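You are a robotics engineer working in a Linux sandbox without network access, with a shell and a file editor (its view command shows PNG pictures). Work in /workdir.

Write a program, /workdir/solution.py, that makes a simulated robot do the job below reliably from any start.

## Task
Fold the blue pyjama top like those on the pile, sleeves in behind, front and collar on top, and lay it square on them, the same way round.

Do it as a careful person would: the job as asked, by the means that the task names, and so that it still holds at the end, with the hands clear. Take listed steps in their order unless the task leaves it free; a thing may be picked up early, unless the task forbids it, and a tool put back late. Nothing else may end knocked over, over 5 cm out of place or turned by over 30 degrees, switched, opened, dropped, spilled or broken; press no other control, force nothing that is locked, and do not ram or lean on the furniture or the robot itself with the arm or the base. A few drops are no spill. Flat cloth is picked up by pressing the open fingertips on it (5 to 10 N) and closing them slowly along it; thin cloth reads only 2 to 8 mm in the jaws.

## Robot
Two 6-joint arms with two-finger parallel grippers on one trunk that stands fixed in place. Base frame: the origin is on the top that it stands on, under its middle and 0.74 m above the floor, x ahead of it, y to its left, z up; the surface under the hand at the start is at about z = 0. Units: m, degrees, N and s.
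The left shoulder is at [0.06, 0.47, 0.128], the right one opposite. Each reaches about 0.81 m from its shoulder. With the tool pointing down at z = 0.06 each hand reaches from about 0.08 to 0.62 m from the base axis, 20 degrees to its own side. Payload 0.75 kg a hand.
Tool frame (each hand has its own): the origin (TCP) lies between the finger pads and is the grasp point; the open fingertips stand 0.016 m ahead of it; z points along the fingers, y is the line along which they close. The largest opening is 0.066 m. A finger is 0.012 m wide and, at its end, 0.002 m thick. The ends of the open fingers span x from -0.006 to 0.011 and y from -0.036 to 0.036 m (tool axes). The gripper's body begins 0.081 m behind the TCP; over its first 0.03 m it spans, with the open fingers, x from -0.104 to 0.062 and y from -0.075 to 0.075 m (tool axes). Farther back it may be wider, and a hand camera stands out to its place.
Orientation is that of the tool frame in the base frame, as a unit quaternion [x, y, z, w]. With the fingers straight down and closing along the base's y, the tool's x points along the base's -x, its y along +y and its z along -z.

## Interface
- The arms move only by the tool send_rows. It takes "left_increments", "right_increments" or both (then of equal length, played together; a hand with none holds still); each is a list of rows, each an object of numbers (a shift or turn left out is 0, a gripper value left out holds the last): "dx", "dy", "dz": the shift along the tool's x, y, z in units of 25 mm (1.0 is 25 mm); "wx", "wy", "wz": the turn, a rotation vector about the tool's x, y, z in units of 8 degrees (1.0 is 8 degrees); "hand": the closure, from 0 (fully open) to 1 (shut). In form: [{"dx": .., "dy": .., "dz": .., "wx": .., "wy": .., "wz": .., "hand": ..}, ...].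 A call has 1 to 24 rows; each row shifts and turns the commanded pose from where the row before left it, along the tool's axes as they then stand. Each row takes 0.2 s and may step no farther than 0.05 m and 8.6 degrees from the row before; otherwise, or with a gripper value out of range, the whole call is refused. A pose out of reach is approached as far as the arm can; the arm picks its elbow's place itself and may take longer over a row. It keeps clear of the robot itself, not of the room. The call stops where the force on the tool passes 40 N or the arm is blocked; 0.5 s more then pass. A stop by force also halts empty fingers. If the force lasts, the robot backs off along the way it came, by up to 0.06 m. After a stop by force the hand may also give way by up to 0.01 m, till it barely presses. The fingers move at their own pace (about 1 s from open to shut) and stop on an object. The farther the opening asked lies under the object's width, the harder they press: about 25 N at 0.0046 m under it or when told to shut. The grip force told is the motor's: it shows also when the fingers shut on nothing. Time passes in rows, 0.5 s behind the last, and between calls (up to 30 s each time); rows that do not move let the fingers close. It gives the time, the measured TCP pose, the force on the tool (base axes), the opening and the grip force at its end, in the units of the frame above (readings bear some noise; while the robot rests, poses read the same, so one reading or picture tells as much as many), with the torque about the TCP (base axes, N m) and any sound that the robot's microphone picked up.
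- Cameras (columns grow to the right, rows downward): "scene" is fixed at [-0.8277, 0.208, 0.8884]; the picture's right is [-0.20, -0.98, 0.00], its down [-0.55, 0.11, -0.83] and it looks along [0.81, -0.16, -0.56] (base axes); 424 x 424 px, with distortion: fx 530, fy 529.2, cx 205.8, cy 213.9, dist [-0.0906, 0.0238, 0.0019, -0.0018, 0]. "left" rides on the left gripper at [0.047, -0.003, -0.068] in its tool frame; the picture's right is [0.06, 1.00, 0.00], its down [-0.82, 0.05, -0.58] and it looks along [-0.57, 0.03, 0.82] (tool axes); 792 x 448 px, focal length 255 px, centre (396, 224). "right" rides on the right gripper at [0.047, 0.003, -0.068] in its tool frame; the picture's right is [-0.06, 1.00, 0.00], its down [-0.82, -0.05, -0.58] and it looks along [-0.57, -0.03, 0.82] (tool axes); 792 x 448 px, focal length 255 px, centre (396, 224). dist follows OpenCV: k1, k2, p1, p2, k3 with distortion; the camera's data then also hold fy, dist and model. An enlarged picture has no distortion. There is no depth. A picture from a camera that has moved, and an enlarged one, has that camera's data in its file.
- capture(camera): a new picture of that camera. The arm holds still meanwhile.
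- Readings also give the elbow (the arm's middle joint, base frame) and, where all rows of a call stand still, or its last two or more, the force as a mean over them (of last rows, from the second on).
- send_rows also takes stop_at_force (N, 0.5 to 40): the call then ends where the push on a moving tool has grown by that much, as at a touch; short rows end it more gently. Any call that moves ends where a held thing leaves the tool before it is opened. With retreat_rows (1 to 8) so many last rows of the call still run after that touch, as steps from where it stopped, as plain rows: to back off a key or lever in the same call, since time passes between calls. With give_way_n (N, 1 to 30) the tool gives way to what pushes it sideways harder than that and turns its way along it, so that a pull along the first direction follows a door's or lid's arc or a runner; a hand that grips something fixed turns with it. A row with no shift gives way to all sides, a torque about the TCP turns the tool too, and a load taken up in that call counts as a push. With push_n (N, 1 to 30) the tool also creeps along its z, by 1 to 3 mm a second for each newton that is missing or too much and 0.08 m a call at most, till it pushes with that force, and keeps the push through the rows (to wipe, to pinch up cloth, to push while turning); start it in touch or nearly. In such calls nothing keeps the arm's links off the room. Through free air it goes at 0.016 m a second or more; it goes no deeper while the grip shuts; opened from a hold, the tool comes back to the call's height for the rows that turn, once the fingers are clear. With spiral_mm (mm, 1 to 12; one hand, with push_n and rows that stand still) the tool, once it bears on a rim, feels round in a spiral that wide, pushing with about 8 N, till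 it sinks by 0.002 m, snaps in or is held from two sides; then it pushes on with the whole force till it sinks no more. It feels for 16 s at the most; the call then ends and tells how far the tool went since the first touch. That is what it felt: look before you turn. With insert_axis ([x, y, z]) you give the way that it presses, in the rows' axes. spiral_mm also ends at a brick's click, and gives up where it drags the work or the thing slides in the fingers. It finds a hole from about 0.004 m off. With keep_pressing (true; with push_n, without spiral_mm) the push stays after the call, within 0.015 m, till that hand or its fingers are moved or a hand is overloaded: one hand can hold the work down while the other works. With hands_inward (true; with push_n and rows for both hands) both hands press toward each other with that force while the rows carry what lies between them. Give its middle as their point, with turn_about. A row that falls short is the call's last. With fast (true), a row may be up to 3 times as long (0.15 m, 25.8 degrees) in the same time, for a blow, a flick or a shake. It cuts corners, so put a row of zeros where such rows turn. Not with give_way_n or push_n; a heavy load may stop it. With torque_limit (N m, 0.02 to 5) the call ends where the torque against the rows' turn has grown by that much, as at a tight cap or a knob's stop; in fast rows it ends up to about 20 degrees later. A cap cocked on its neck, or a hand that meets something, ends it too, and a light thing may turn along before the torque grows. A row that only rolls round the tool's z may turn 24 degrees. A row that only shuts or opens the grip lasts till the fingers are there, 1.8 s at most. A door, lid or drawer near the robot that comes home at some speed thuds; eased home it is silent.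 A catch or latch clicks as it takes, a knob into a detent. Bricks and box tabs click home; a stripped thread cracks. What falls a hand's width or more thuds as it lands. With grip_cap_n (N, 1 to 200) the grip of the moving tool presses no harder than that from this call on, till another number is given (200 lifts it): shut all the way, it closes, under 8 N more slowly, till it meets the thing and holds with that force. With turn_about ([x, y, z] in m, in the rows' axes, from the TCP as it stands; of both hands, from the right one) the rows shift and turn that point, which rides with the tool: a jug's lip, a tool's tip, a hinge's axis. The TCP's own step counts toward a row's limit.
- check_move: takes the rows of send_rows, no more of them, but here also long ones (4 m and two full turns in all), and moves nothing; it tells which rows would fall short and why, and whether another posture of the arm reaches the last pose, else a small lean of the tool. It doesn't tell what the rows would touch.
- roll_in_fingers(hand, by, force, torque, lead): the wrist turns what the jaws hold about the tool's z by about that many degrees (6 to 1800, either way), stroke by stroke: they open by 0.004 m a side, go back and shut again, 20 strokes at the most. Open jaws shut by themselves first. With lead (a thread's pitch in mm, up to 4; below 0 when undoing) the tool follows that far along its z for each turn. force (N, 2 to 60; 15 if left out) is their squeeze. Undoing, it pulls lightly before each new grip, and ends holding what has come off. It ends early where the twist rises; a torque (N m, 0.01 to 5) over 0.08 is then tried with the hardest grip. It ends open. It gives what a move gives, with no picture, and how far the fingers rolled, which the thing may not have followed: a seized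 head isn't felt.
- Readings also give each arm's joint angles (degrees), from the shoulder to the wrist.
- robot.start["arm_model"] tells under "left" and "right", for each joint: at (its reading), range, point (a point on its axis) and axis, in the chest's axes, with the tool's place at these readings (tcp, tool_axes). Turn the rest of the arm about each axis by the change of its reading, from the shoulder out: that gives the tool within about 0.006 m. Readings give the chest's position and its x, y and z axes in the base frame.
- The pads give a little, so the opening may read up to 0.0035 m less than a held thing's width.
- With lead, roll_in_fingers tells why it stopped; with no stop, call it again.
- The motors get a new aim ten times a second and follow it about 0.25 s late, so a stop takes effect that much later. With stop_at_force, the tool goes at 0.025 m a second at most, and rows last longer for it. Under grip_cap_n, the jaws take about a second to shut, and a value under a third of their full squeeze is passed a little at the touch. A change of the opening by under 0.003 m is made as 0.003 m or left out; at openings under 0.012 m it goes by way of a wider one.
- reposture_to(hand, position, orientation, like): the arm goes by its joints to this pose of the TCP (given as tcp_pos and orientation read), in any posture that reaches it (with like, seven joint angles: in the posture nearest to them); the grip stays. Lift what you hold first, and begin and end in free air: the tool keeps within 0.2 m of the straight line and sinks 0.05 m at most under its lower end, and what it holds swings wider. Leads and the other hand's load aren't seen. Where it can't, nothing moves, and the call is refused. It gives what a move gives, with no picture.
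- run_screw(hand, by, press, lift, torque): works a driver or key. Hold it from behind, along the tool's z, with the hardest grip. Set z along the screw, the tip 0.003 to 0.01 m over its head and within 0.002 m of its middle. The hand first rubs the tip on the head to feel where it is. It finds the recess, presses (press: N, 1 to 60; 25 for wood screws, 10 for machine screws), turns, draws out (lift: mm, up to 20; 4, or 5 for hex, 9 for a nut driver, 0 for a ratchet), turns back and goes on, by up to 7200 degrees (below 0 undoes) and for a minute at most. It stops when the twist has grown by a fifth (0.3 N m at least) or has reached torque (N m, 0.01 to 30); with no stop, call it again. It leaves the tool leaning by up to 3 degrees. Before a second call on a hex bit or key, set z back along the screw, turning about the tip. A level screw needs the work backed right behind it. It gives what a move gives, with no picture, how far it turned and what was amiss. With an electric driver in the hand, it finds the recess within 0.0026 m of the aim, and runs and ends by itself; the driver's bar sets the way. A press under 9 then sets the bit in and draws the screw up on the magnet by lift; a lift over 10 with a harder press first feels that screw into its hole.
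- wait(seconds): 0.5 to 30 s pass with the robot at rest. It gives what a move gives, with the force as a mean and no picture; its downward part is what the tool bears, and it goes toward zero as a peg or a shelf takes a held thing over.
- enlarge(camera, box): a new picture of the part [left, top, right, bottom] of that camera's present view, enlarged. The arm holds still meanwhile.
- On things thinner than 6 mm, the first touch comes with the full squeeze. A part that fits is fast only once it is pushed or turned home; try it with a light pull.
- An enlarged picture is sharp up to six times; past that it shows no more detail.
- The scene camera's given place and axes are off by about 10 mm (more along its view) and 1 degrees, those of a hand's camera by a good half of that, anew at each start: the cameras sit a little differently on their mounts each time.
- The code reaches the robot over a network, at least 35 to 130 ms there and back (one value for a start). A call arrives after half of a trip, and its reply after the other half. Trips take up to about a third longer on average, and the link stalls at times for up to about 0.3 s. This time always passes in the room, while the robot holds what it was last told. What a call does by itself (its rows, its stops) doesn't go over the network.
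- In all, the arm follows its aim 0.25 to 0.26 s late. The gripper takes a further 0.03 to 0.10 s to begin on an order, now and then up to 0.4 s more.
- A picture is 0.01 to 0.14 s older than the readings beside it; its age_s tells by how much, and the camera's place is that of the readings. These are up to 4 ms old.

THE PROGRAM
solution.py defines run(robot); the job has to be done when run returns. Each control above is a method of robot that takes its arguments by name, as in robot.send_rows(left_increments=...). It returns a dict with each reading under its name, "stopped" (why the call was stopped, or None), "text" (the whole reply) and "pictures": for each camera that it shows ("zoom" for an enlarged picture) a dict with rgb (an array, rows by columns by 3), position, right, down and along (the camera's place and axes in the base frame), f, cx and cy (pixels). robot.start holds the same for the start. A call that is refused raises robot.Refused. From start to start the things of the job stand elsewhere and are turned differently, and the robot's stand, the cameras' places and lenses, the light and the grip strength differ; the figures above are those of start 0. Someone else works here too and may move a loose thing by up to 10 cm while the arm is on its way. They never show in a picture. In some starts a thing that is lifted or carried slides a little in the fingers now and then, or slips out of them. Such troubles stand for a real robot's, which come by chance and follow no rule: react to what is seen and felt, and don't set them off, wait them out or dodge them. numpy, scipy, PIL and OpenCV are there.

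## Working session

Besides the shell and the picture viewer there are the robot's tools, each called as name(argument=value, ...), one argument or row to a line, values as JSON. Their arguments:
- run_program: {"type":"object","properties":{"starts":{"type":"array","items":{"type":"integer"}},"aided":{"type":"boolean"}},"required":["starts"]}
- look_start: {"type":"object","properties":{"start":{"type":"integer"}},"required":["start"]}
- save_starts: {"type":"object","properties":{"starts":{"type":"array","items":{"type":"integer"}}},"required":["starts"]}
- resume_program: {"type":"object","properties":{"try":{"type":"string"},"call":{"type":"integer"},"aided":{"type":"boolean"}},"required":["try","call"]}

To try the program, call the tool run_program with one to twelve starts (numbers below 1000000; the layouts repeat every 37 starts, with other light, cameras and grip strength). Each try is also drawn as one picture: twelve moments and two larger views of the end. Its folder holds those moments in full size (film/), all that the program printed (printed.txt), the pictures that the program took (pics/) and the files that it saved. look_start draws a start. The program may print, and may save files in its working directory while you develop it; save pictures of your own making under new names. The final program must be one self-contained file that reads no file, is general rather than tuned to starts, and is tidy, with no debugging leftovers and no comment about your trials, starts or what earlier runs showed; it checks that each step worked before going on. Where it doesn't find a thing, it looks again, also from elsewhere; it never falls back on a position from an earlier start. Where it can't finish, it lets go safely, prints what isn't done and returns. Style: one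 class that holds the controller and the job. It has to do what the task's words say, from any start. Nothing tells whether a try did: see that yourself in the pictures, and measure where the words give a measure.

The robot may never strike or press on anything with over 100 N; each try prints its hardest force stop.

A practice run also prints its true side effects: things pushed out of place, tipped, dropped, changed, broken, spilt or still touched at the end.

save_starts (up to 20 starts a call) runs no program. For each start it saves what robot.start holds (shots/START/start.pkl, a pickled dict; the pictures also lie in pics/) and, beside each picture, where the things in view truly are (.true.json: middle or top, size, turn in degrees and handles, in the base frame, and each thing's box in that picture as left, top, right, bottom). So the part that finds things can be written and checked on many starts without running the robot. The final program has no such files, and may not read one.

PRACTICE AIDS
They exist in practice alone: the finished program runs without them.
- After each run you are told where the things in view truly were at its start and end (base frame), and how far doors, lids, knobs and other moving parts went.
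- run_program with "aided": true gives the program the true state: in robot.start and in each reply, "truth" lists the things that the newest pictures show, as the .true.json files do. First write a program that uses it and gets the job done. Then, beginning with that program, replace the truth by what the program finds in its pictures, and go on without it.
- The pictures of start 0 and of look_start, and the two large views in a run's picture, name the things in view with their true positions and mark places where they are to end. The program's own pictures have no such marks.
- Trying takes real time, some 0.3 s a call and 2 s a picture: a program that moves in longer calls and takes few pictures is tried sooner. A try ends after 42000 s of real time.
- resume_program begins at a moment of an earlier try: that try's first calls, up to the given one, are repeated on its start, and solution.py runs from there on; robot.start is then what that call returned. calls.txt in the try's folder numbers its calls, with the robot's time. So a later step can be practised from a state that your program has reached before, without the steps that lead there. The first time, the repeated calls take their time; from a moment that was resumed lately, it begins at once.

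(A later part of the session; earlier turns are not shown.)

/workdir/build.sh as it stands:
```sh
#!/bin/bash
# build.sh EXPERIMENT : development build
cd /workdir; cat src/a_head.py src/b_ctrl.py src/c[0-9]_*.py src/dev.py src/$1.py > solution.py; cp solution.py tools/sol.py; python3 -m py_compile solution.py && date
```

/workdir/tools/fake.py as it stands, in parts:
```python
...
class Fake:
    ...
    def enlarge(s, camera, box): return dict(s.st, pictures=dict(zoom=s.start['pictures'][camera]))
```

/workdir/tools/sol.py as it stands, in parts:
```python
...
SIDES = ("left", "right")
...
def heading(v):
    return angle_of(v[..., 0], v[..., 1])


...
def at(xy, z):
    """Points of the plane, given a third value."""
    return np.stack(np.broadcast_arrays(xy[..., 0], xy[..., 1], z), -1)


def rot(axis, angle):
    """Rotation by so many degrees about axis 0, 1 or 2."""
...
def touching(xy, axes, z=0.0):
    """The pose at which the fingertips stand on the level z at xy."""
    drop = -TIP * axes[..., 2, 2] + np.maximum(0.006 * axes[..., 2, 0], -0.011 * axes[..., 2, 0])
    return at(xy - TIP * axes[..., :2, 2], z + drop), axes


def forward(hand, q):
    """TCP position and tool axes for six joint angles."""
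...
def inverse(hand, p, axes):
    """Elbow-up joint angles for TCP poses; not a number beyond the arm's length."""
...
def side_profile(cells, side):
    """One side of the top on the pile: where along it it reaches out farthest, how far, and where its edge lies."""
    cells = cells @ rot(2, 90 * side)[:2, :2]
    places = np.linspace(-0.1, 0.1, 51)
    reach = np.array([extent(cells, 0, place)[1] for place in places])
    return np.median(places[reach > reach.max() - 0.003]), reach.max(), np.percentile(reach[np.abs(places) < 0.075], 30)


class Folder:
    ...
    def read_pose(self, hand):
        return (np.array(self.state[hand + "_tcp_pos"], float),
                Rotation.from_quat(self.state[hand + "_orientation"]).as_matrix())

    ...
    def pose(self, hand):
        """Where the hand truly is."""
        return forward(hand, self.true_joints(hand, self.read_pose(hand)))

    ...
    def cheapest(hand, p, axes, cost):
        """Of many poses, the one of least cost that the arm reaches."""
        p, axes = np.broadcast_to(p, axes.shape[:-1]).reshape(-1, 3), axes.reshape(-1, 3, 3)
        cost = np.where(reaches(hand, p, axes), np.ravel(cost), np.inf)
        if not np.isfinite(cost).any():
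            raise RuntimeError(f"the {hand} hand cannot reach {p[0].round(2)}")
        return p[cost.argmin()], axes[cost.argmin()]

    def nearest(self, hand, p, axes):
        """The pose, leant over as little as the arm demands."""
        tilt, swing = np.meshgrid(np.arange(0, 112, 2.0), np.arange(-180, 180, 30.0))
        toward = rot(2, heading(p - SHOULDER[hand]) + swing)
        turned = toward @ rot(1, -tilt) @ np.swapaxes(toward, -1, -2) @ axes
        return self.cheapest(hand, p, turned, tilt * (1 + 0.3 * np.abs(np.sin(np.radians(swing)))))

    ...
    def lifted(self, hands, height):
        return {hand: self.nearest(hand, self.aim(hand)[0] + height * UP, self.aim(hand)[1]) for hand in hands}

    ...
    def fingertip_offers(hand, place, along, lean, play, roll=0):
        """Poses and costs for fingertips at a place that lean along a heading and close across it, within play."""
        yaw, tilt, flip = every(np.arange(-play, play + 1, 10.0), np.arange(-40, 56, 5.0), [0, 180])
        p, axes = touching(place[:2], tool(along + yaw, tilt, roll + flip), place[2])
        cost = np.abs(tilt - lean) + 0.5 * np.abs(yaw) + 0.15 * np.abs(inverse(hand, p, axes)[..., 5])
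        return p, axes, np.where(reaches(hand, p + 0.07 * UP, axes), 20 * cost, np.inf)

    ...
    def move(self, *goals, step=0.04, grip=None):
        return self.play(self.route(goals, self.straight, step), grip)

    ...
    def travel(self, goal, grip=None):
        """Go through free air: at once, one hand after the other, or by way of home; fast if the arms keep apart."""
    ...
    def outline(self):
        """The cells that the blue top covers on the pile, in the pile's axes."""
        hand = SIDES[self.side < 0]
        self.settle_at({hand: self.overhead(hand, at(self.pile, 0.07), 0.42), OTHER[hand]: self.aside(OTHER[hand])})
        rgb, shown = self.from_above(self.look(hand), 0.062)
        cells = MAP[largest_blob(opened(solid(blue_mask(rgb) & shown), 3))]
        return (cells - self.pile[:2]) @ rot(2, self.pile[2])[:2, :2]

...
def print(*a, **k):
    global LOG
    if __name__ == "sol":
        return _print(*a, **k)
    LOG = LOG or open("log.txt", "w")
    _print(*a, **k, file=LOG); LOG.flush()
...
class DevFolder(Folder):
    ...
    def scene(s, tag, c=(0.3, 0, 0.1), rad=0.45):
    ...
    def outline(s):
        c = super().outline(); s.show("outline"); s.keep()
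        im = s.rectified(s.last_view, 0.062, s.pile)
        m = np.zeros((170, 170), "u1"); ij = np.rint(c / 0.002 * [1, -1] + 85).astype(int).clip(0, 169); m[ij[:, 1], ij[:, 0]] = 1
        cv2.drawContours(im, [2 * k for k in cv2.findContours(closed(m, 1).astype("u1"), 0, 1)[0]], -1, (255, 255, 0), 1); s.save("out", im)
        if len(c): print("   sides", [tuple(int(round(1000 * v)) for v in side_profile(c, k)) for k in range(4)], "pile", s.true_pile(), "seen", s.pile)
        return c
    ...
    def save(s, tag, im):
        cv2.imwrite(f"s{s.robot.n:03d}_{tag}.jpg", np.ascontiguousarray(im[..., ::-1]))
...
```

View /workdir/v/f062.png

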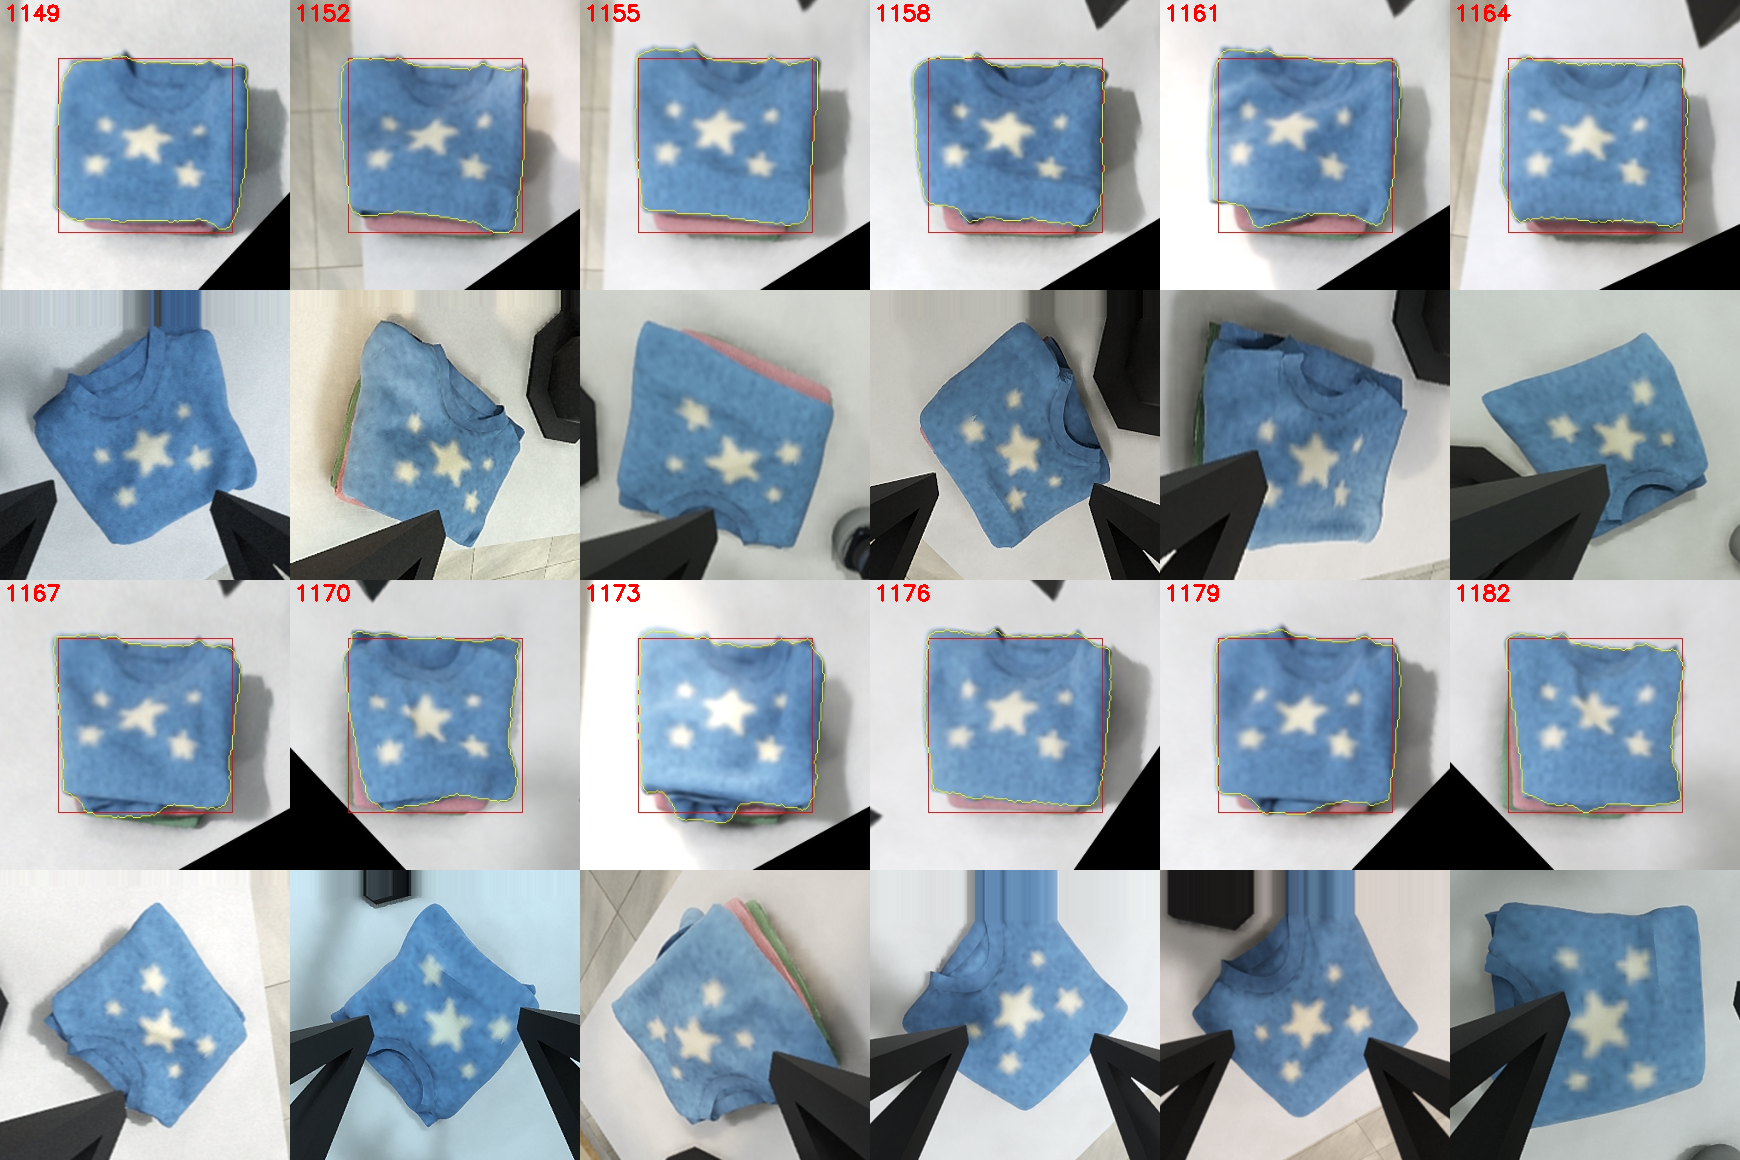

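```bash
cd /workdir; cp solution.py /tmp/final_059.py; cp solution.py final_059.py; for s in 1173 1179; do ls runs/062_start$s/re/k*; grep -A4 -E "^\[outline" runs/062_start$s/re/log.txt | cut -c1-200; done; grep -B1 capture runs/062_start1173/calls.txt | tail -24;  grep -B1 capture runs/062_start1179/calls.txt | tail -30
```

```text
runs/062_start1173/re/k071_39.0.pkl
runs/062_start1173/re/k161_115.6.pkl
runs/062_start1173/re/k195_149.8.pkl
runs/062_start1173/re/k214_165.8.pkl
runs/062_start1173/re/k235_214.0.pkl
runs/062_start1173/re/k240_208.7.pkl
runs/062_start1173/re/k248_227.5.pkl
runs/062_start1173/re/k261_241.0.pkl
runs/062_start1173/re/k274_254.3.pkl
[outline] #235 t=214.00000000000017 wall=25 | l [0.164 0.354 0.384] e[-3.  3.  8.] F[0.4, -0.1, 0.7] g66.0 | r [ 0.323 -0.522  0.367] e[-5. -2.  5.] F[0.7, 0.2, 0.4] g66.0
   sides [(50, 116, 108), (74, 111, 95), (-20, 102, 100), (-12, 115, 95)] pile [0. 0. 0.] seen [   0.246    0.211 -174.959]
TUCK [ 3.    -0.012  0.115  0.095  0.058]
      tips [(241, 352, 38), (248, 330, 38), (252, 330, 65), (248, 320, 57), (251, 311, 58), (250, 301, 58), (252, 292, 58), (246, 353, 64)] lean 50.0
[tucked] #245 t=225.20000000000022 wall=25 | l [0.247 0.366 0.157] e[1. 1. 8.] F[0.4, -0.1, 0.7] g4.0 | r [ 0.323 -0.522  0.367] e[-5. -2.  5.] F[0.7, 0.2, 0.4] g66.0
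[outline] #248 t=227.50000000000023 wall=25 | l [0.165 0.353 0.381] e[-3.  2.  6.] F[0.4, -0.1, 0.7] g66.0 | r [ 0.328 -0.52   0.365] e[-2. -0.  4.] F[0.7, 0.2, 0.4] g66.0
   sides [(48, 115, 108), (74, 111, 95), (-20, 102, 100), (-12, 115, 93)] pile [0. 0. 0.] seen [   0.246    0.211 -174.959]
TUCK [ 3.    -0.024  0.115  0.093  0.062]
      tips [(253, 353, 35), (261, 331, 39), (264, 331, 70), (260, 321, 61), (264, 311, 62), (261, 301, 61), (264, 291, 62), (258, 355, 67)] lean 50.0
[tucked] #258 t=238.70000000000027 wall=25 | l [0.256 0.366 0.159] e[1. 1. 6.] F[0.4, -0.1, 0.7] g4.0 | r [ 0.328 -0.52   0.365] e[-2. -0.  4.] F[0.7, 0.2, 0.4] g66.0
[outline] #261 t=241.00000000000028 wall=26 | l [0.166 0.352 0.379] e[-2.  1.  5.] F[0.4, -0.1, 0.7] g66.0 | r [ 0.329 -0.52   0.363] e[-1. -0.  2.] F[0.7, 0.2, 0.4] g66.0
   sides [(44, 115, 108), (74, 111, 95), (-22, 103, 100), (-8, 115, 92)] pile [0. 0. 0.] seen [   0.246    0.211 -174.959]
TUCK [3.    0.004 0.115 0.092 0.059]
      tips [(225, 351, 34), (235, 329, 39), (236, 329, 66), (232, 318, 58), (236, 308, 59), (235, 298, 59), (235, 288, 58), (229, 352, 65)] lean 50.0
[tucked] #271 t=252.00000000000034 wall=26 | l [0.231 0.364 0.156] e[1. 1. 4.] F[0.4, -0.1, 0.7] g4.0 | r [ 0.329 -0.52   0.363] e[-1. -0.  2.] F[0.7, 0.2, 0.4] g66.0
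[outline] #274 t=254.30000000000035 wall=26 | l [0.167 0.352 0.377] e[-1.  1.  4.] F[0.4, -0.1, 0.7] g66.0 | r [ 0.329 -0.52   0.362] e[-1. -0.  2.] F[0.7, 0.2, 0.4] g66.0
   sides [(50, 116, 108), (74, 111, 95), (-24, 102, 100), (-8, 115, 93)] pile [0. 0. 0.] seen [   0.246    0.211 -174.959]
The blue top does not lie neatly on the pile.
push [ 1.   -6.5   0.06 85.    0.  ] left expect [   0.24     0.152 -197.304]
   t=266.00000000000034 seen [   0.23     0.16  -197.304] pink [0. 0. 0.] green [0. 0. 0.]
runs/062_start1179/re/k083_48.5.pkl
runs/062_start1179/re/k187_144.5.pkl
runs/062_start1179/re/k221_178.7.pkl
runs/062_start1179/re/k236_194.7.pkl
runs/062_start1179/re/k251_210.5.pkl
runs/062_start1179/re/k266_226.3.pkl
runs/062_start1179/re/k285_242.1.pkl
runs/062_start1179/re/k306_288.5.pkl
runs/062_start1179/re/k311_283.2.pkl
runs/062_start1179/re/k319_301.6.pkl
runs/062_start1179/re/k332_314.7.pkl
[outline] #306 t=288.50000000000006 wall=28 | l [0.148 0.334 0.387] e[-1.  2. 11.] F[-0.4, -0.2, -0.3] g66.0 | r [ 0.323 -0.521  0.366] e[-6. -1.  4.] F[-0.2, -0.2, 1.2] g66.0
   sides [(48, 112, 106), (30, 114, 102), (-22, 107, 105), (-24, 106, 91)] pile [0. 0. 0.] seen [   0.259    0.216 -177.616]
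TUCK [ 3.    -0.024  0.106  0.091  0.058]
      tips [(272, 348, 39), (278, 335, 39), (282, 335, 66), (278, 324, 57), (280, 314, 59), (278, 303, 57), (281, 293, 57), (280, 349, 64)] lean 50.0
[tucked] #316 t=299.3000000000001 wall=28 | l [0.278 0.361 0.158] e[ 1. -0. 10.] F[-0.4, -0.2, -0.3] g4.0 | r [ 0.323 -0.521  0.366] e[-6. -1.  4.] F[-0.2, -0.2, 1.2] g66.0
[outline] #319 t=301.60000000000014 wall=28 | l [0.147 0.333 0.383] e[-2.  1.  8.] F[-0.4, -0.2, -0.3] g66.0 | r [ 0.328 -0.52   0.363] e[-1.  0.  3.] F[-0.2, -0.2, 1.2] g66.0
   sides [(44, 112, 106), (30, 114, 102), (-16, 107, 105), (-24, 106, 91)] pile [0. 0. 0.] seen [   0.259    0.216 -177.616]
TUCK [ 3.    -0.036  0.106  0.091  0.062]
      tips [(285, 349, 36), (290, 336, 38), (294, 335, 70), (290, 325, 61), (293, 315, 63), (290, 304, 61), (293, 294, 61), (292, 350, 69)] lean 50.0
[tucked] #329 t=312.4000000000002 wall=28 | l [0.29  0.361 0.162] e[1. 0. 8.] F[-0.4, -0.2, -0.3] g4.0 | r [ 0.328 -0.52   0.363] e[-1.  0.  3.] F[-0.2, -0.2, 1.2] g66.0
[outline] #332 t=314.7000000000002 wall=28 | l [0.148 0.333 0.381] e[-1.  1.  6.] F[-0.4, -0.2, -0.3] g66.0 | r [ 0.329 -0.52   0.362] e[-1.  0.  2.] F[-0.2, -0.2, 1.2] g66.0
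   sides [(46, 112, 106), (36, 112, 101), (-18, 106, 105), (-22, 104, 91)] pile [0. 0. 0.] seen [   0.259    0.216 -177.616]
push [ 1.    -6.5    0.045 85.     0.   ] left expect [   0.254    0.172 -194.375]
   t=325.80000000000024 seen [   0.248    0.17  -194.375] pink [0. 0. 0.] green [0. 0. 0.]
push [ 3.    -3.5    0.195 85.     0.   ] left expect [   0.355    0.329 -233.48 ]
--
216 236.5 s wait
217 236.6 s capture
--
234 282.9 s wait
235 282.9 s capture
--
247 296.9 s wait
248 297.0 s capture
--
260 310.9 s wait
261 311.0 s capture
--
273 324.8 s wait
274 324.8 s capture
--
281 341.4 s wait
282 341.4 s capture
--
288 354.3 s wait
289 354.3 s capture
--
295 367.4 s wait
296 367.5 s capture
266 302.8 s capture
--
279 333.5 s wait
280 333.6 s capture
281 333.7 s capture
--
283 336.3 s wait
284 336.3 s capture
285 336.4 s capture
--
287 339.7 s wait
288 339.7 s capture
--
305 383.5 s wait
306 383.6 s capture
--
318 397.2 s wait
319 397.3 s capture
--
331 410.8 s wait
332 410.8 s capture
--
339 426.6 s wait
340 426.8 s capture
--
346 439.7 s wait
347 439.7 s capture
--
353 450.6 s wait
354 450.7 s capture
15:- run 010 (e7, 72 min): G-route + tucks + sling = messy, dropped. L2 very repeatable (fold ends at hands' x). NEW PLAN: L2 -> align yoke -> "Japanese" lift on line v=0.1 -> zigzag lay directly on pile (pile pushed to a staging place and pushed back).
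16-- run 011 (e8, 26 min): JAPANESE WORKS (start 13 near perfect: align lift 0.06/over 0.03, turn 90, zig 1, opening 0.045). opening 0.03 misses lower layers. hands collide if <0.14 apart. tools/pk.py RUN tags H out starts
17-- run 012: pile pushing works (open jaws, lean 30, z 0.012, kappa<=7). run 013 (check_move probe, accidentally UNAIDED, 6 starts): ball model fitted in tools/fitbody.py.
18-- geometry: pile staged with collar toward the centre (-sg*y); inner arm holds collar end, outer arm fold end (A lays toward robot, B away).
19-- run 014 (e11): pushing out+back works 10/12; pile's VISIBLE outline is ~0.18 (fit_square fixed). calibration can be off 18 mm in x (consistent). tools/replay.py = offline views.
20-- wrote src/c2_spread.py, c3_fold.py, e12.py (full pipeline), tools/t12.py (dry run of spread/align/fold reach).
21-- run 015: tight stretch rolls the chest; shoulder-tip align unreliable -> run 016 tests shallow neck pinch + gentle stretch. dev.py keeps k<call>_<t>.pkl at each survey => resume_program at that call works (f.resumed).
--
```

View /workdir/runs/062_start1173/film.png

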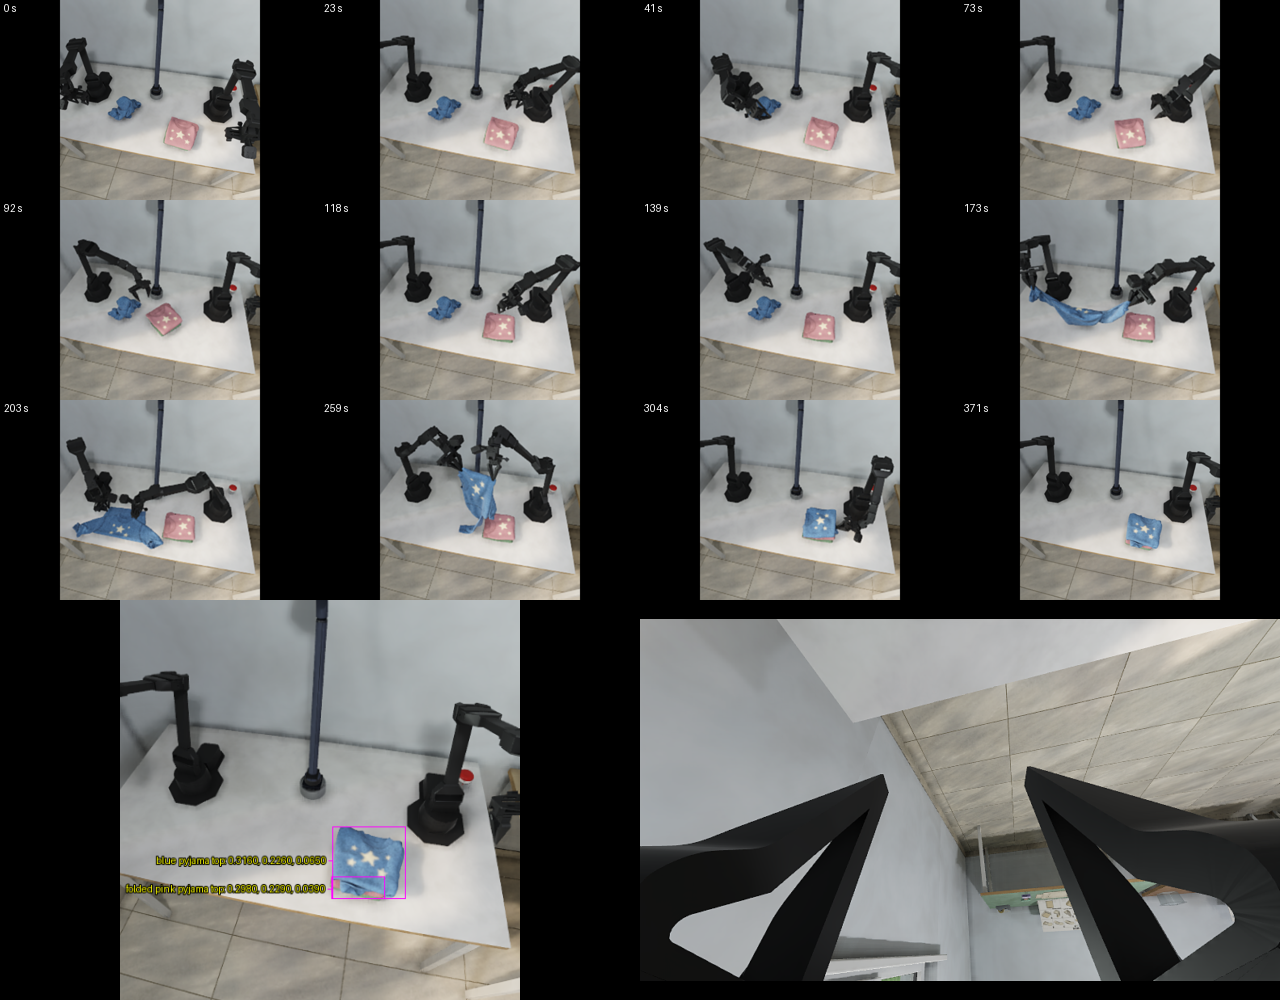

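```bash
cd /workdir; cp runs/062_start1173/re/k235_214.0.pkl runs/062_start1173/k234_282.9.pkl; cp runs/062_start1179/re/k306_288.5.pkl runs/062_start1179/k305_383.5.pkl
cat > src/e33.py <<'E'
FROM = "062"
def stroke(f, side, place, profile, lean=50, roll=90, shut=1.0, shots=()):
    axes = rot(2, f.pile[2] + 90 * side)[:2, :2]; hand = SIDES[f.side < 0]; print("STROKE", place, profile, lean, roll, shut)
    way = [at(f.pile[:2] + axes @ [out / 1000, place], z / 1000) for out, z in profile]
    R = f.cheapest(hand, *f.fingertip_offers(hand, way[0], heading(-axes[:, 0]), lean, 20, roll))[1]
    f.travel({hand: f.nearest(hand, *touching(way[0][:2], R, 0.13))}, shut); lead = np.zeros(3); ims = []
    for k, point in enumerate(way):
        goal = touching(point[:2], R, point[2])[0]; f.move({hand: f.nearest(hand, goal + lead, R)}, step=0.02); e = goal - f.pose(hand)[0]
        lead = (lead + 0.7 * e).clip(-0.014, 0.014); print("   ", profile[k], "miss out/z", (-1000 * e[:2] @ axes[:, 0]).round(), (-1000 * e[2]).round())
        if k in shots:
            own = f.robot.enlarge(camera=hand, box=[246, 100, 546, 270])["pictures"]["zoom"]["rgb"]; save = f.save; got = []; f.save = lambda t, im: got.append(im)
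            f.scene("t", at(f.pile[:2] + axes @ [0.11, place], 0.05), 0.085); del f.save
            ims.append(np.vstack([cv2.resize(own, (400, 226)), cv2.resize(got[0], (400, 400))]))
    if ims: f.save("stroke", np.hstack(ims))
    f.move(f.lifted([hand], 0.08))
def ready(f):
    f.command = {h: f.read_pose(h) for h in SIDES}
    for h in SIDES: f.command[h] = forward(h, inverse(h, *f.read_pose(h)) + f.lead[h])
    return side_profile(f.outline(), 3)
def experiment(f):
    place, reach, edge = ready(f)
    stroke(f, 3, place, [(140, 38), (118, 38), (118, 61), (108, 58), (99, 58), (90, 58), (80, 58), (140, 61)], shots=(1, 2, 4, 6))
    f.outline()
    stroke(f, 3, place, [(140, 20), (112, 20), (112, 40), (112, 63), (104, 60), (95, 58), (85, 58), (75, 58), (140, 61)], shots=(1, 3, 5, 7))
    f.outline()
E
./build.sh e33
```

```text
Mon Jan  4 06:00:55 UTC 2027
```

resume_program(
  try="062_start1173",
  call=234,
  aided=true,
)

```text
start 1173: the program ran to its end; ended at 315 s after 47 calls; force stops 0; side effects: pyjama pile was pushed out of place; picture: runs/064_start1173/film.png
truly, at the start (base frame, m): blue pyjama top middle [0.186, -0.197, 0.028], its own corners (two of the hem, then the upper outer ends) [[0.187, -0.293, 0.004], [0.119, -0.095, 0.002], [0.19, -0.181, 0.001], [0.208, -0.189, 0.001]], the middle of its top edge [0.111, -0.184, 0.002], 15% lying open; folded pink pyjama top middle [0.305, 0.228, 0.039], turned 85.0 degrees; folded green pyjama top middle [0.295, 0.216, 0.013], turned 82.0 degrees
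truly, at the end (base frame, m): blue pyjama top middle [0.252, 0.223, 0.065], its own corners (two of the hem, then the upper outer ends) [[0.316, 0.242, 0.056], [0.234, 0.245, 0.063], [0.185, 0.163, 0.057], [0.327, 0.122, 0.053]], the middle of its top edge [0.246, 0.109, 0.058], 24% lying open; folded pink pyjama top middle [0.253, 0.205, 0.039], turned -175.0 degrees; folded green pyjama top middle [0.263, 0.21, 0.013], turned 179.0 degrees
truly, parts that move: dial turns from 0 (shut) to 355 (open) degrees: 0 at the start, 0 to 0 on the way, 0 at the end
```

```bash
cd /workdir; ls runs/064_start1173; grep -E "sides|STROKE|miss" runs/064_start1173/log.txt | head -50; cat src/e33.py
```

```text
calls.txt
film
film.png
k238_284.9.pkl
k260_299.5.pkl
k282_314.9.pkl
log.txt
pics
printed.txt
s238_out.jpg
s256_stroke.jpg
s260_out.jpg
s278_stroke.jpg
s282_out.jpg
solution.py
   sides [(46, 115, 108), (74, 111, 95), (-20, 102, 100), (-12, 115, 94)] pile [   0.253    0.205 -175.   ] seen [   0.246    0.211 -174.959]
STROKE -0.01200000000000001 [(140, 38), (118, 38), (118, 61), (108, 58), (99, 58), (90, 58), (80, 58), (140, 61)] 50 90 1.0
    (140, 38) miss out/z -1.0 -2.0
    (118, 38) miss out/z -0.0 -3.0
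    (118, 61) miss out/z -1.0 0.0
    (108, 58) miss out/z 0.0 3.0
    (99, 58) miss out/z -0.0 -0.0
    (90, 58) miss out/z 0.0 -1.0
    (80, 58) miss out/z 1.0 -1.0
    (140, 61) miss out/z -3.0 -1.0
   sides [(50, 116, 108), (74, 111, 95), (-22, 102, 100), (-8, 117, 94)] pile [   0.253    0.205 -175.   ] seen [   0.246    0.211 -174.959]
STROKE -0.01200000000000001 [(140, 20), (112, 20), (112, 40), (112, 63), (104, 60), (95, 58), (85, 58), (75, 58), (140, 61)] 50 90 1.0
    (140, 20) miss out/z -1.0 -2.0
    (112, 20) miss out/z -0.0 -3.0
    (112, 40) miss out/z -1.0 0.0
    (112, 63) miss out/z 0.0 1.0
    (104, 60) miss out/z 1.0 4.0
    (95, 58) miss out/z -1.0 2.0
    (85, 58) miss out/z 0.0 -2.0
    (75, 58) miss out/z -0.0 -2.0
    (140, 61) miss out/z -1.0 -1.0
   sides [(48, 115, 108), (74, 111, 95), (-20, 102, 100), (-12, 117, 94)] pile [   0.253    0.205 -175.   ] seen [   0.246    0.211 -174.959]
FROM = "062"
def stroke(f, side, place, profile, lean=50, roll=90, shut=1.0, shots=()):
    axes = rot(2, f.pile[2] + 90 * side)[:2, :2]; hand = SIDES[f.side < 0]; print("STROKE", place, profile, lean, roll, shut)
    way = [at(f.pile[:2] + axes @ [out / 1000, place], z / 1000) for out, z in profile]
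    R = f.cheapest(hand, *f.fingertip_offers(hand, way[0], heading(-axes[:, 0]), lean, 20, roll))[1]
    f.travel({hand: f.nearest(hand, *touching(way[0][:2], R, 0.13))}, shut); lead = np.zeros(3); ims = []
    for k, point in enumerate(way):
        goal = touching(point[:2], R, point[2])[0]; f.move({hand: f.nearest(hand, goal + lead, R)}, step=0.02); e = goal - f.pose(hand)[0]
        lead = (lead + 0.7 * e).clip(-0.014, 0.014); print("   ", profile[k], "miss out/z", (-1000 * e[:2] @ axes[:, 0]).round(), (-1000 * e[2]).round())
        if k in shots:
            own = f.robot.enlarge(camera=hand, box=[246, 100, 546, 270])["pictures"]["zoom"]["rgb"]; save = f.save; got = []; f.save = lambda t, im: got.append(im)
            f.scene("t", at(f.pile[:2] + axes @ [0.11, place], 0.05), 0.085); del f.save
            ims.append(np.vstack([cv2.resize(own, (400, 226)), cv2.resize(got[0], (400, 400))]))
    if ims: f.save("stroke", np.hstack(ims))
    f.move(f.lifted([hand], 0.08))
def ready(f):
    f.command = {h: f.read_pose(h) for h in SIDES}
    for h in SIDES: f.command[h] = forward(h, inverse(h, *f.read_pose(h)) + f.lead[h])
    return side_profile(f.outline(), 3)
def experiment(f):
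    place, reach, edge = ready(f)
    stroke(f, 3, place, [(140, 38), (118, 38), (118, 61), (108, 58), (99, 58), (90, 58), (80, 58), (140, 61)], shots=(1, 2, 4, 6))
    f.outline()
    stroke(f, 3, place, [(140, 20), (112, 20), (112, 40), (112, 63), (104, 60), (95, 58), (85, 58), (75, 58), (140, 61)], shots=(1, 3, 5, 7))
    f.outline()
```

View /workdir/runs/064_start1173/s256_stroke.jpg

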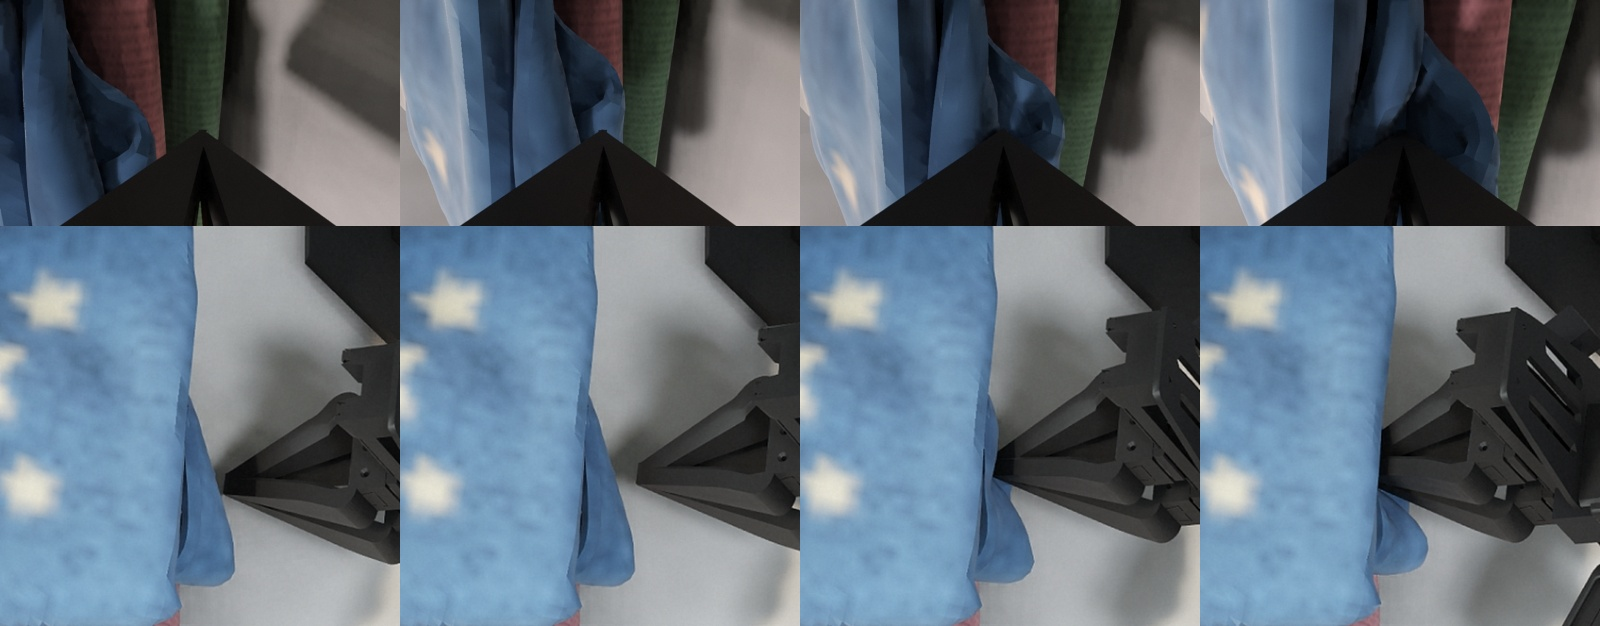

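View /workdir/runs/064_start1173/s278_stroke.jpg

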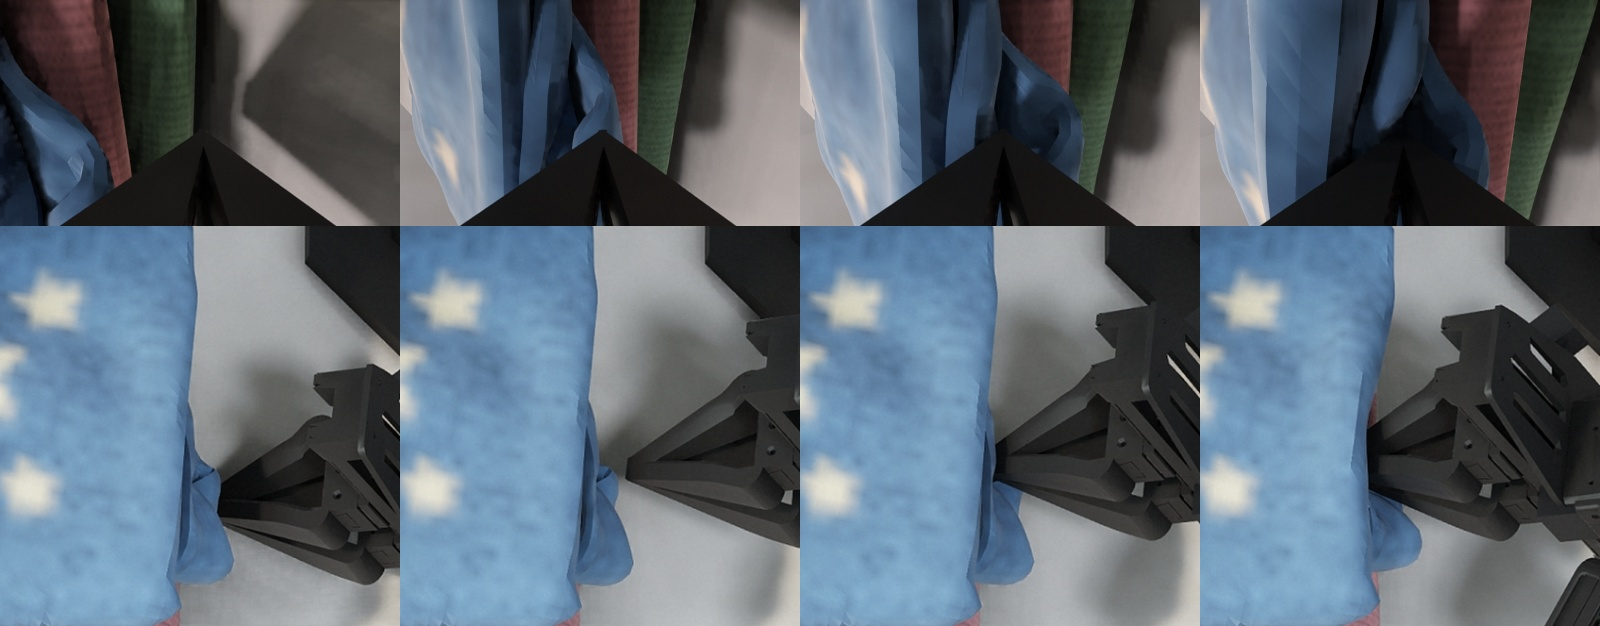

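View /workdir/runs/064_start1173/s282_out.jpg

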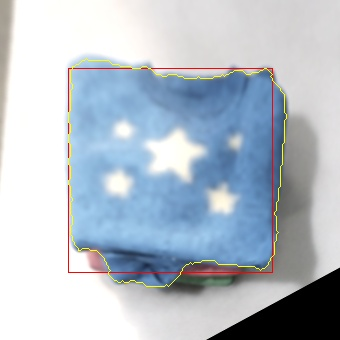

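```bash
cd /workdir; cp final_059.py /tmp/final_safe.py; grep -n "def tuck" -A75 src/c3_fold.py; grep -n "def side_profile" -A30 src/*.py; grep -n "STROKES\|TUCK" src/a_head.py
```

```text
88:    def tuck(self, side, place, reach, edge, level):
89-        """Scoop up what peeks out at a place on one side of the folded top, and push it in just above the pile."""
90-        axes, rim, clear = rot(2, self.pile[2] + 90 * side)[:2, :2], HALF + 0.018, max(reach, HALF) + 0.025
91-        profile = [(clear, 0.13), (clear, 0.038), (rim, 0.038), (rim, level + 0.003)]
92-        profile += [(out, level) for out in np.linspace(rim, edge - TUCK_DEPTH, 5)[1:]]
93-        way = [at(self.pile[:2] + axes @ [out, place], z) for out, z in profile + [(clear, level + 0.003)]]
94-        hand = SIDES[self.side < 0]
95-        p, leans, cost = self.fingertip_offers(hand, way[1], heading(-axes[:, 0]), TUCK_LEAN, 20, 90)
96-        if not np.isfinite(cost[reaches(hand, p, leans)]).any():
97-            return
98-        lean = self.cheapest(hand, p, leans, cost)[1]
99-        self.travel({hand: self.nearest(hand, *touching(way[0][:2], lean, way[0][2]))}, 1.0)
100-        self.feel_along(hand, way[1:], lean)
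101-        self.move(self.lifted([hand], 0.08))
102-
103-    def neaten(self):
104-        """Tuck in what peeks out of the folded top, unless that shoves it along. Tells whether it lies square."""
105-        strokes, first = [STROKES[:count] for count in (1, 2, 1, 3)], None
106-        while True:
107-            cells = self.outline()
108-            if not len(cells):
109-                return False
110-            places, reach, edges = np.transpose([side_profile(cells, side) for side in range(4)])
111-            first = edges if first is None else first
112-            peeks = reach - np.maximum(edges, HALF - 0.008)
113-            worth = np.array([len(left) > 0 for left in strokes]) & (peeks < 0.09) & (np.roll(edges - first, 2) < 0.01)
114-            excess = (peeks - PEEKS) * worth
115-            if excess.max() <= 0:
116-                return (peeks < np.maximum(PEEKS, 0.015)).all() and (np.abs(edges - HALF) < 0.025).all()
117-            side = excess.argmax()
118-            beside, level = strokes[side].pop(0)
119-            self.tuck(side, places[side] + beside, reach[side], min(edges[side], HALF + 0.005), level)
120-
121-    # ----------------------------------------------------------------- the job
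122-
123-    def fold(self):
124-        """Fold the top onto the pile. Tells whether it lies there neatly."""
125-        self.calibrate()
126-        self.side = 1 if self.pile[1] > 0 else -1
127-        self.survey(np.array([0.3, -0.08 * self.side]))
128-        self.edge = far_edge(self.mosaic)
129-        self.locate_pile(SIDES[self.side < 0])
130-        self.stage_pile()
131-        for _ in range(3):
132-            top = self.lay_out()
133-            self.spot_pile()
134-            if self.fold_onto_pile(top):
135-                self.cloth[:] = False
136-                return self.neaten()
137-        raise RuntimeError("the blue top keeps slipping from the fingers")
138-
139-    def put_pile_back(self):
140-        """Slide the pile back to where it stood. Tells whether it is there."""
141-        return self.pile_home is None or self.slide_pile(self.pile_home)
142-
143-    def withdraw(self):
144-        """Let go of whatever the hands still hold, and take them out of the way."""
145-        if min(self.gap(hand) for hand in SIDES) < 0.05:
146-            self.let_go()
147-        self.travel({hand: self.aside(hand) for hand in SIDES})
148-        return True
149-
150-    def work(self):
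151-        """Do the job, and tell what is left undone."""
152-        for step, lack in ((self.fold, "The blue top does not lie neatly on the pile"),
153-                           (self.withdraw, "The hands are not clear"),
154-                           (self.put_pile_back, "The pile is not back in its place"),
155-                           (self.withdraw, "The hands are not clear")):
156-            try:
157-                if not step():
158-                    print(f"{lack}.")
159-            except (RuntimeError, self.robot.Refused) as trouble:
160-                print(f"{lack}: {trouble}.")
src/a_head.py:464:def side_profile(cells, side):
src/a_head.py-465-    """One side of the top on the pile: where along it it reaches out farthest, how far, and where its edge lies."""
src/a_head.py-466-    cells = cells @ rot(2, 90 * side)[:2, :2]
src/a_head.py-467-    places = np.linspace(-0.1, 0.1, 51)
src/a_head.py-468-    reach = np.array([extent(cells, 0, place)[1] for place in places])
src/a_head.py-469-    return np.median(places[reach > reach.max() - 0.003]), reach.max(), np.percentile(reach[np.abs(places) < 0.075], 30)
114:PEEKS, TUCK_DEPTH, TUCK_LEAN = np.array([0.016, 0.018, 0.018, 0.013]), 0.015, 50
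117:STROKES = [(0.0, 0.058), (-0.012, 0.062), (0.012, 0.059)]
```

```bash
cd /workdir; python - <<'E'
s=open('src/e33.py').read()
i=s.index("def experiment")
s=s[:i]+'''def experiment(f):
    place, reach, edge = ready(f)
    P=[(140, 38), (118, 38), (118, 61), (108, 58), (99, 58), (90, 58), (80, 58), (140, 61)]
    stroke(f, 3, -0.040, P, shots=(1, 2, 4, 6))
    f.outline()
    stroke(f, 3, -0.025, P, shots=(1, 2, 4, 6))
    f.outline()
'''
open('src/e34.py','w').write(s)
E
./build.sh e34
```

```text
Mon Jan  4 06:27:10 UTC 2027
```

resume_program(
  try="062_start1173",
  call=234,
  aided=true,
)

```text
start 1173: the program ran to its end; ended at 314 s after 46 calls; force stops 0; side effects: pyjama pile was pushed out of place; picture: runs/065_start1173/film.png
truly, at the start (base frame, m): blue pyjama top middle [0.186, -0.197, 0.028], its own corners (two of the hem, then the upper outer ends) [[0.187, -0.293, 0.004], [0.119, -0.095, 0.002], [0.19, -0.181, 0.001], [0.208, -0.189, 0.001]], the middle of its top edge [0.111, -0.184, 0.002], 15% lying open; folded pink pyjama top middle [0.305, 0.228, 0.039], turned 85.0 degrees; folded green pyjama top middle [0.295, 0.216, 0.013], turned 82.0 degrees
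truly, at the end (base frame, m): blue pyjama top middle [0.25, 0.209, 0.065], its own corners (two of the hem, then the upper outer ends) [[0.315, 0.226, 0.056], [0.232, 0.233, 0.063], [0.181, 0.152, 0.057], [0.321, 0.106, 0.053]], the middle of its top edge [0.239, 0.094, 0.057], 24% lying open; folded pink pyjama top middle [0.25, 0.191, 0.039], turned -177.0 degrees; folded green pyjama top middle [0.259, 0.194, 0.013], turned 177.0 degrees
```

```bash
cd /workdir; ls runs/065_start1173; grep -E "sides|STROKE" runs/065_start1173/log.txt; python - <<'E'
import cv2,glob,numpy as np
d='runs/065_start1173/'
s=[cv2.imread(p) for p in sorted(glob.glob(d+'s*_stroke.jpg'))]
o=[cv2.resize(cv2.imread(p),(533,533)) for p in sorted(glob.glob(d+'s*_out.jpg'))]
o=np.hstack(o); o=cv2.resize(o,(1600,o.shape[0]))
cv2.imwrite('v/t.jpg',np.vstack(s+[o]))
E
```

```text
calls.txt
film
film.png
k238_284.9.pkl
k260_299.3.pkl
k281_313.6.pkl
log.txt
pics
printed.txt
s238_out.jpg
s256_stroke.jpg
s260_out.jpg
s277_stroke.jpg
s281_out.jpg
solution.py
   sides [(46, 115, 108), (74, 111, 95), (-20, 102, 100), (-12, 115, 94)] pile [   0.253    0.205 -175.   ] seen [   0.246    0.211 -174.959]
STROKE -0.04 [(140, 38), (118, 38), (118, 61), (108, 58), (99, 58), (90, 58), (80, 58), (140, 61)] 50 90 1.0
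   sides [(64, 122, 109), (70, 126, 108), (2, 98, 95), (-4, 101, 83)] pile [   0.25     0.191 -177.   ] seen [   0.246    0.211 -174.959]
STROKE -0.025 [(140, 38), (118, 38), (118, 61), (108, 58), (99, 58), (90, 58), (80, 58), (140, 61)] 50 90 1.0
   sides [(70, 122, 109), (70, 126, 108), (0, 98, 96), (-4, 101, 82)] pile [   0.25     0.191 -177.   ] seen [   0.246    0.211 -174.959]
```

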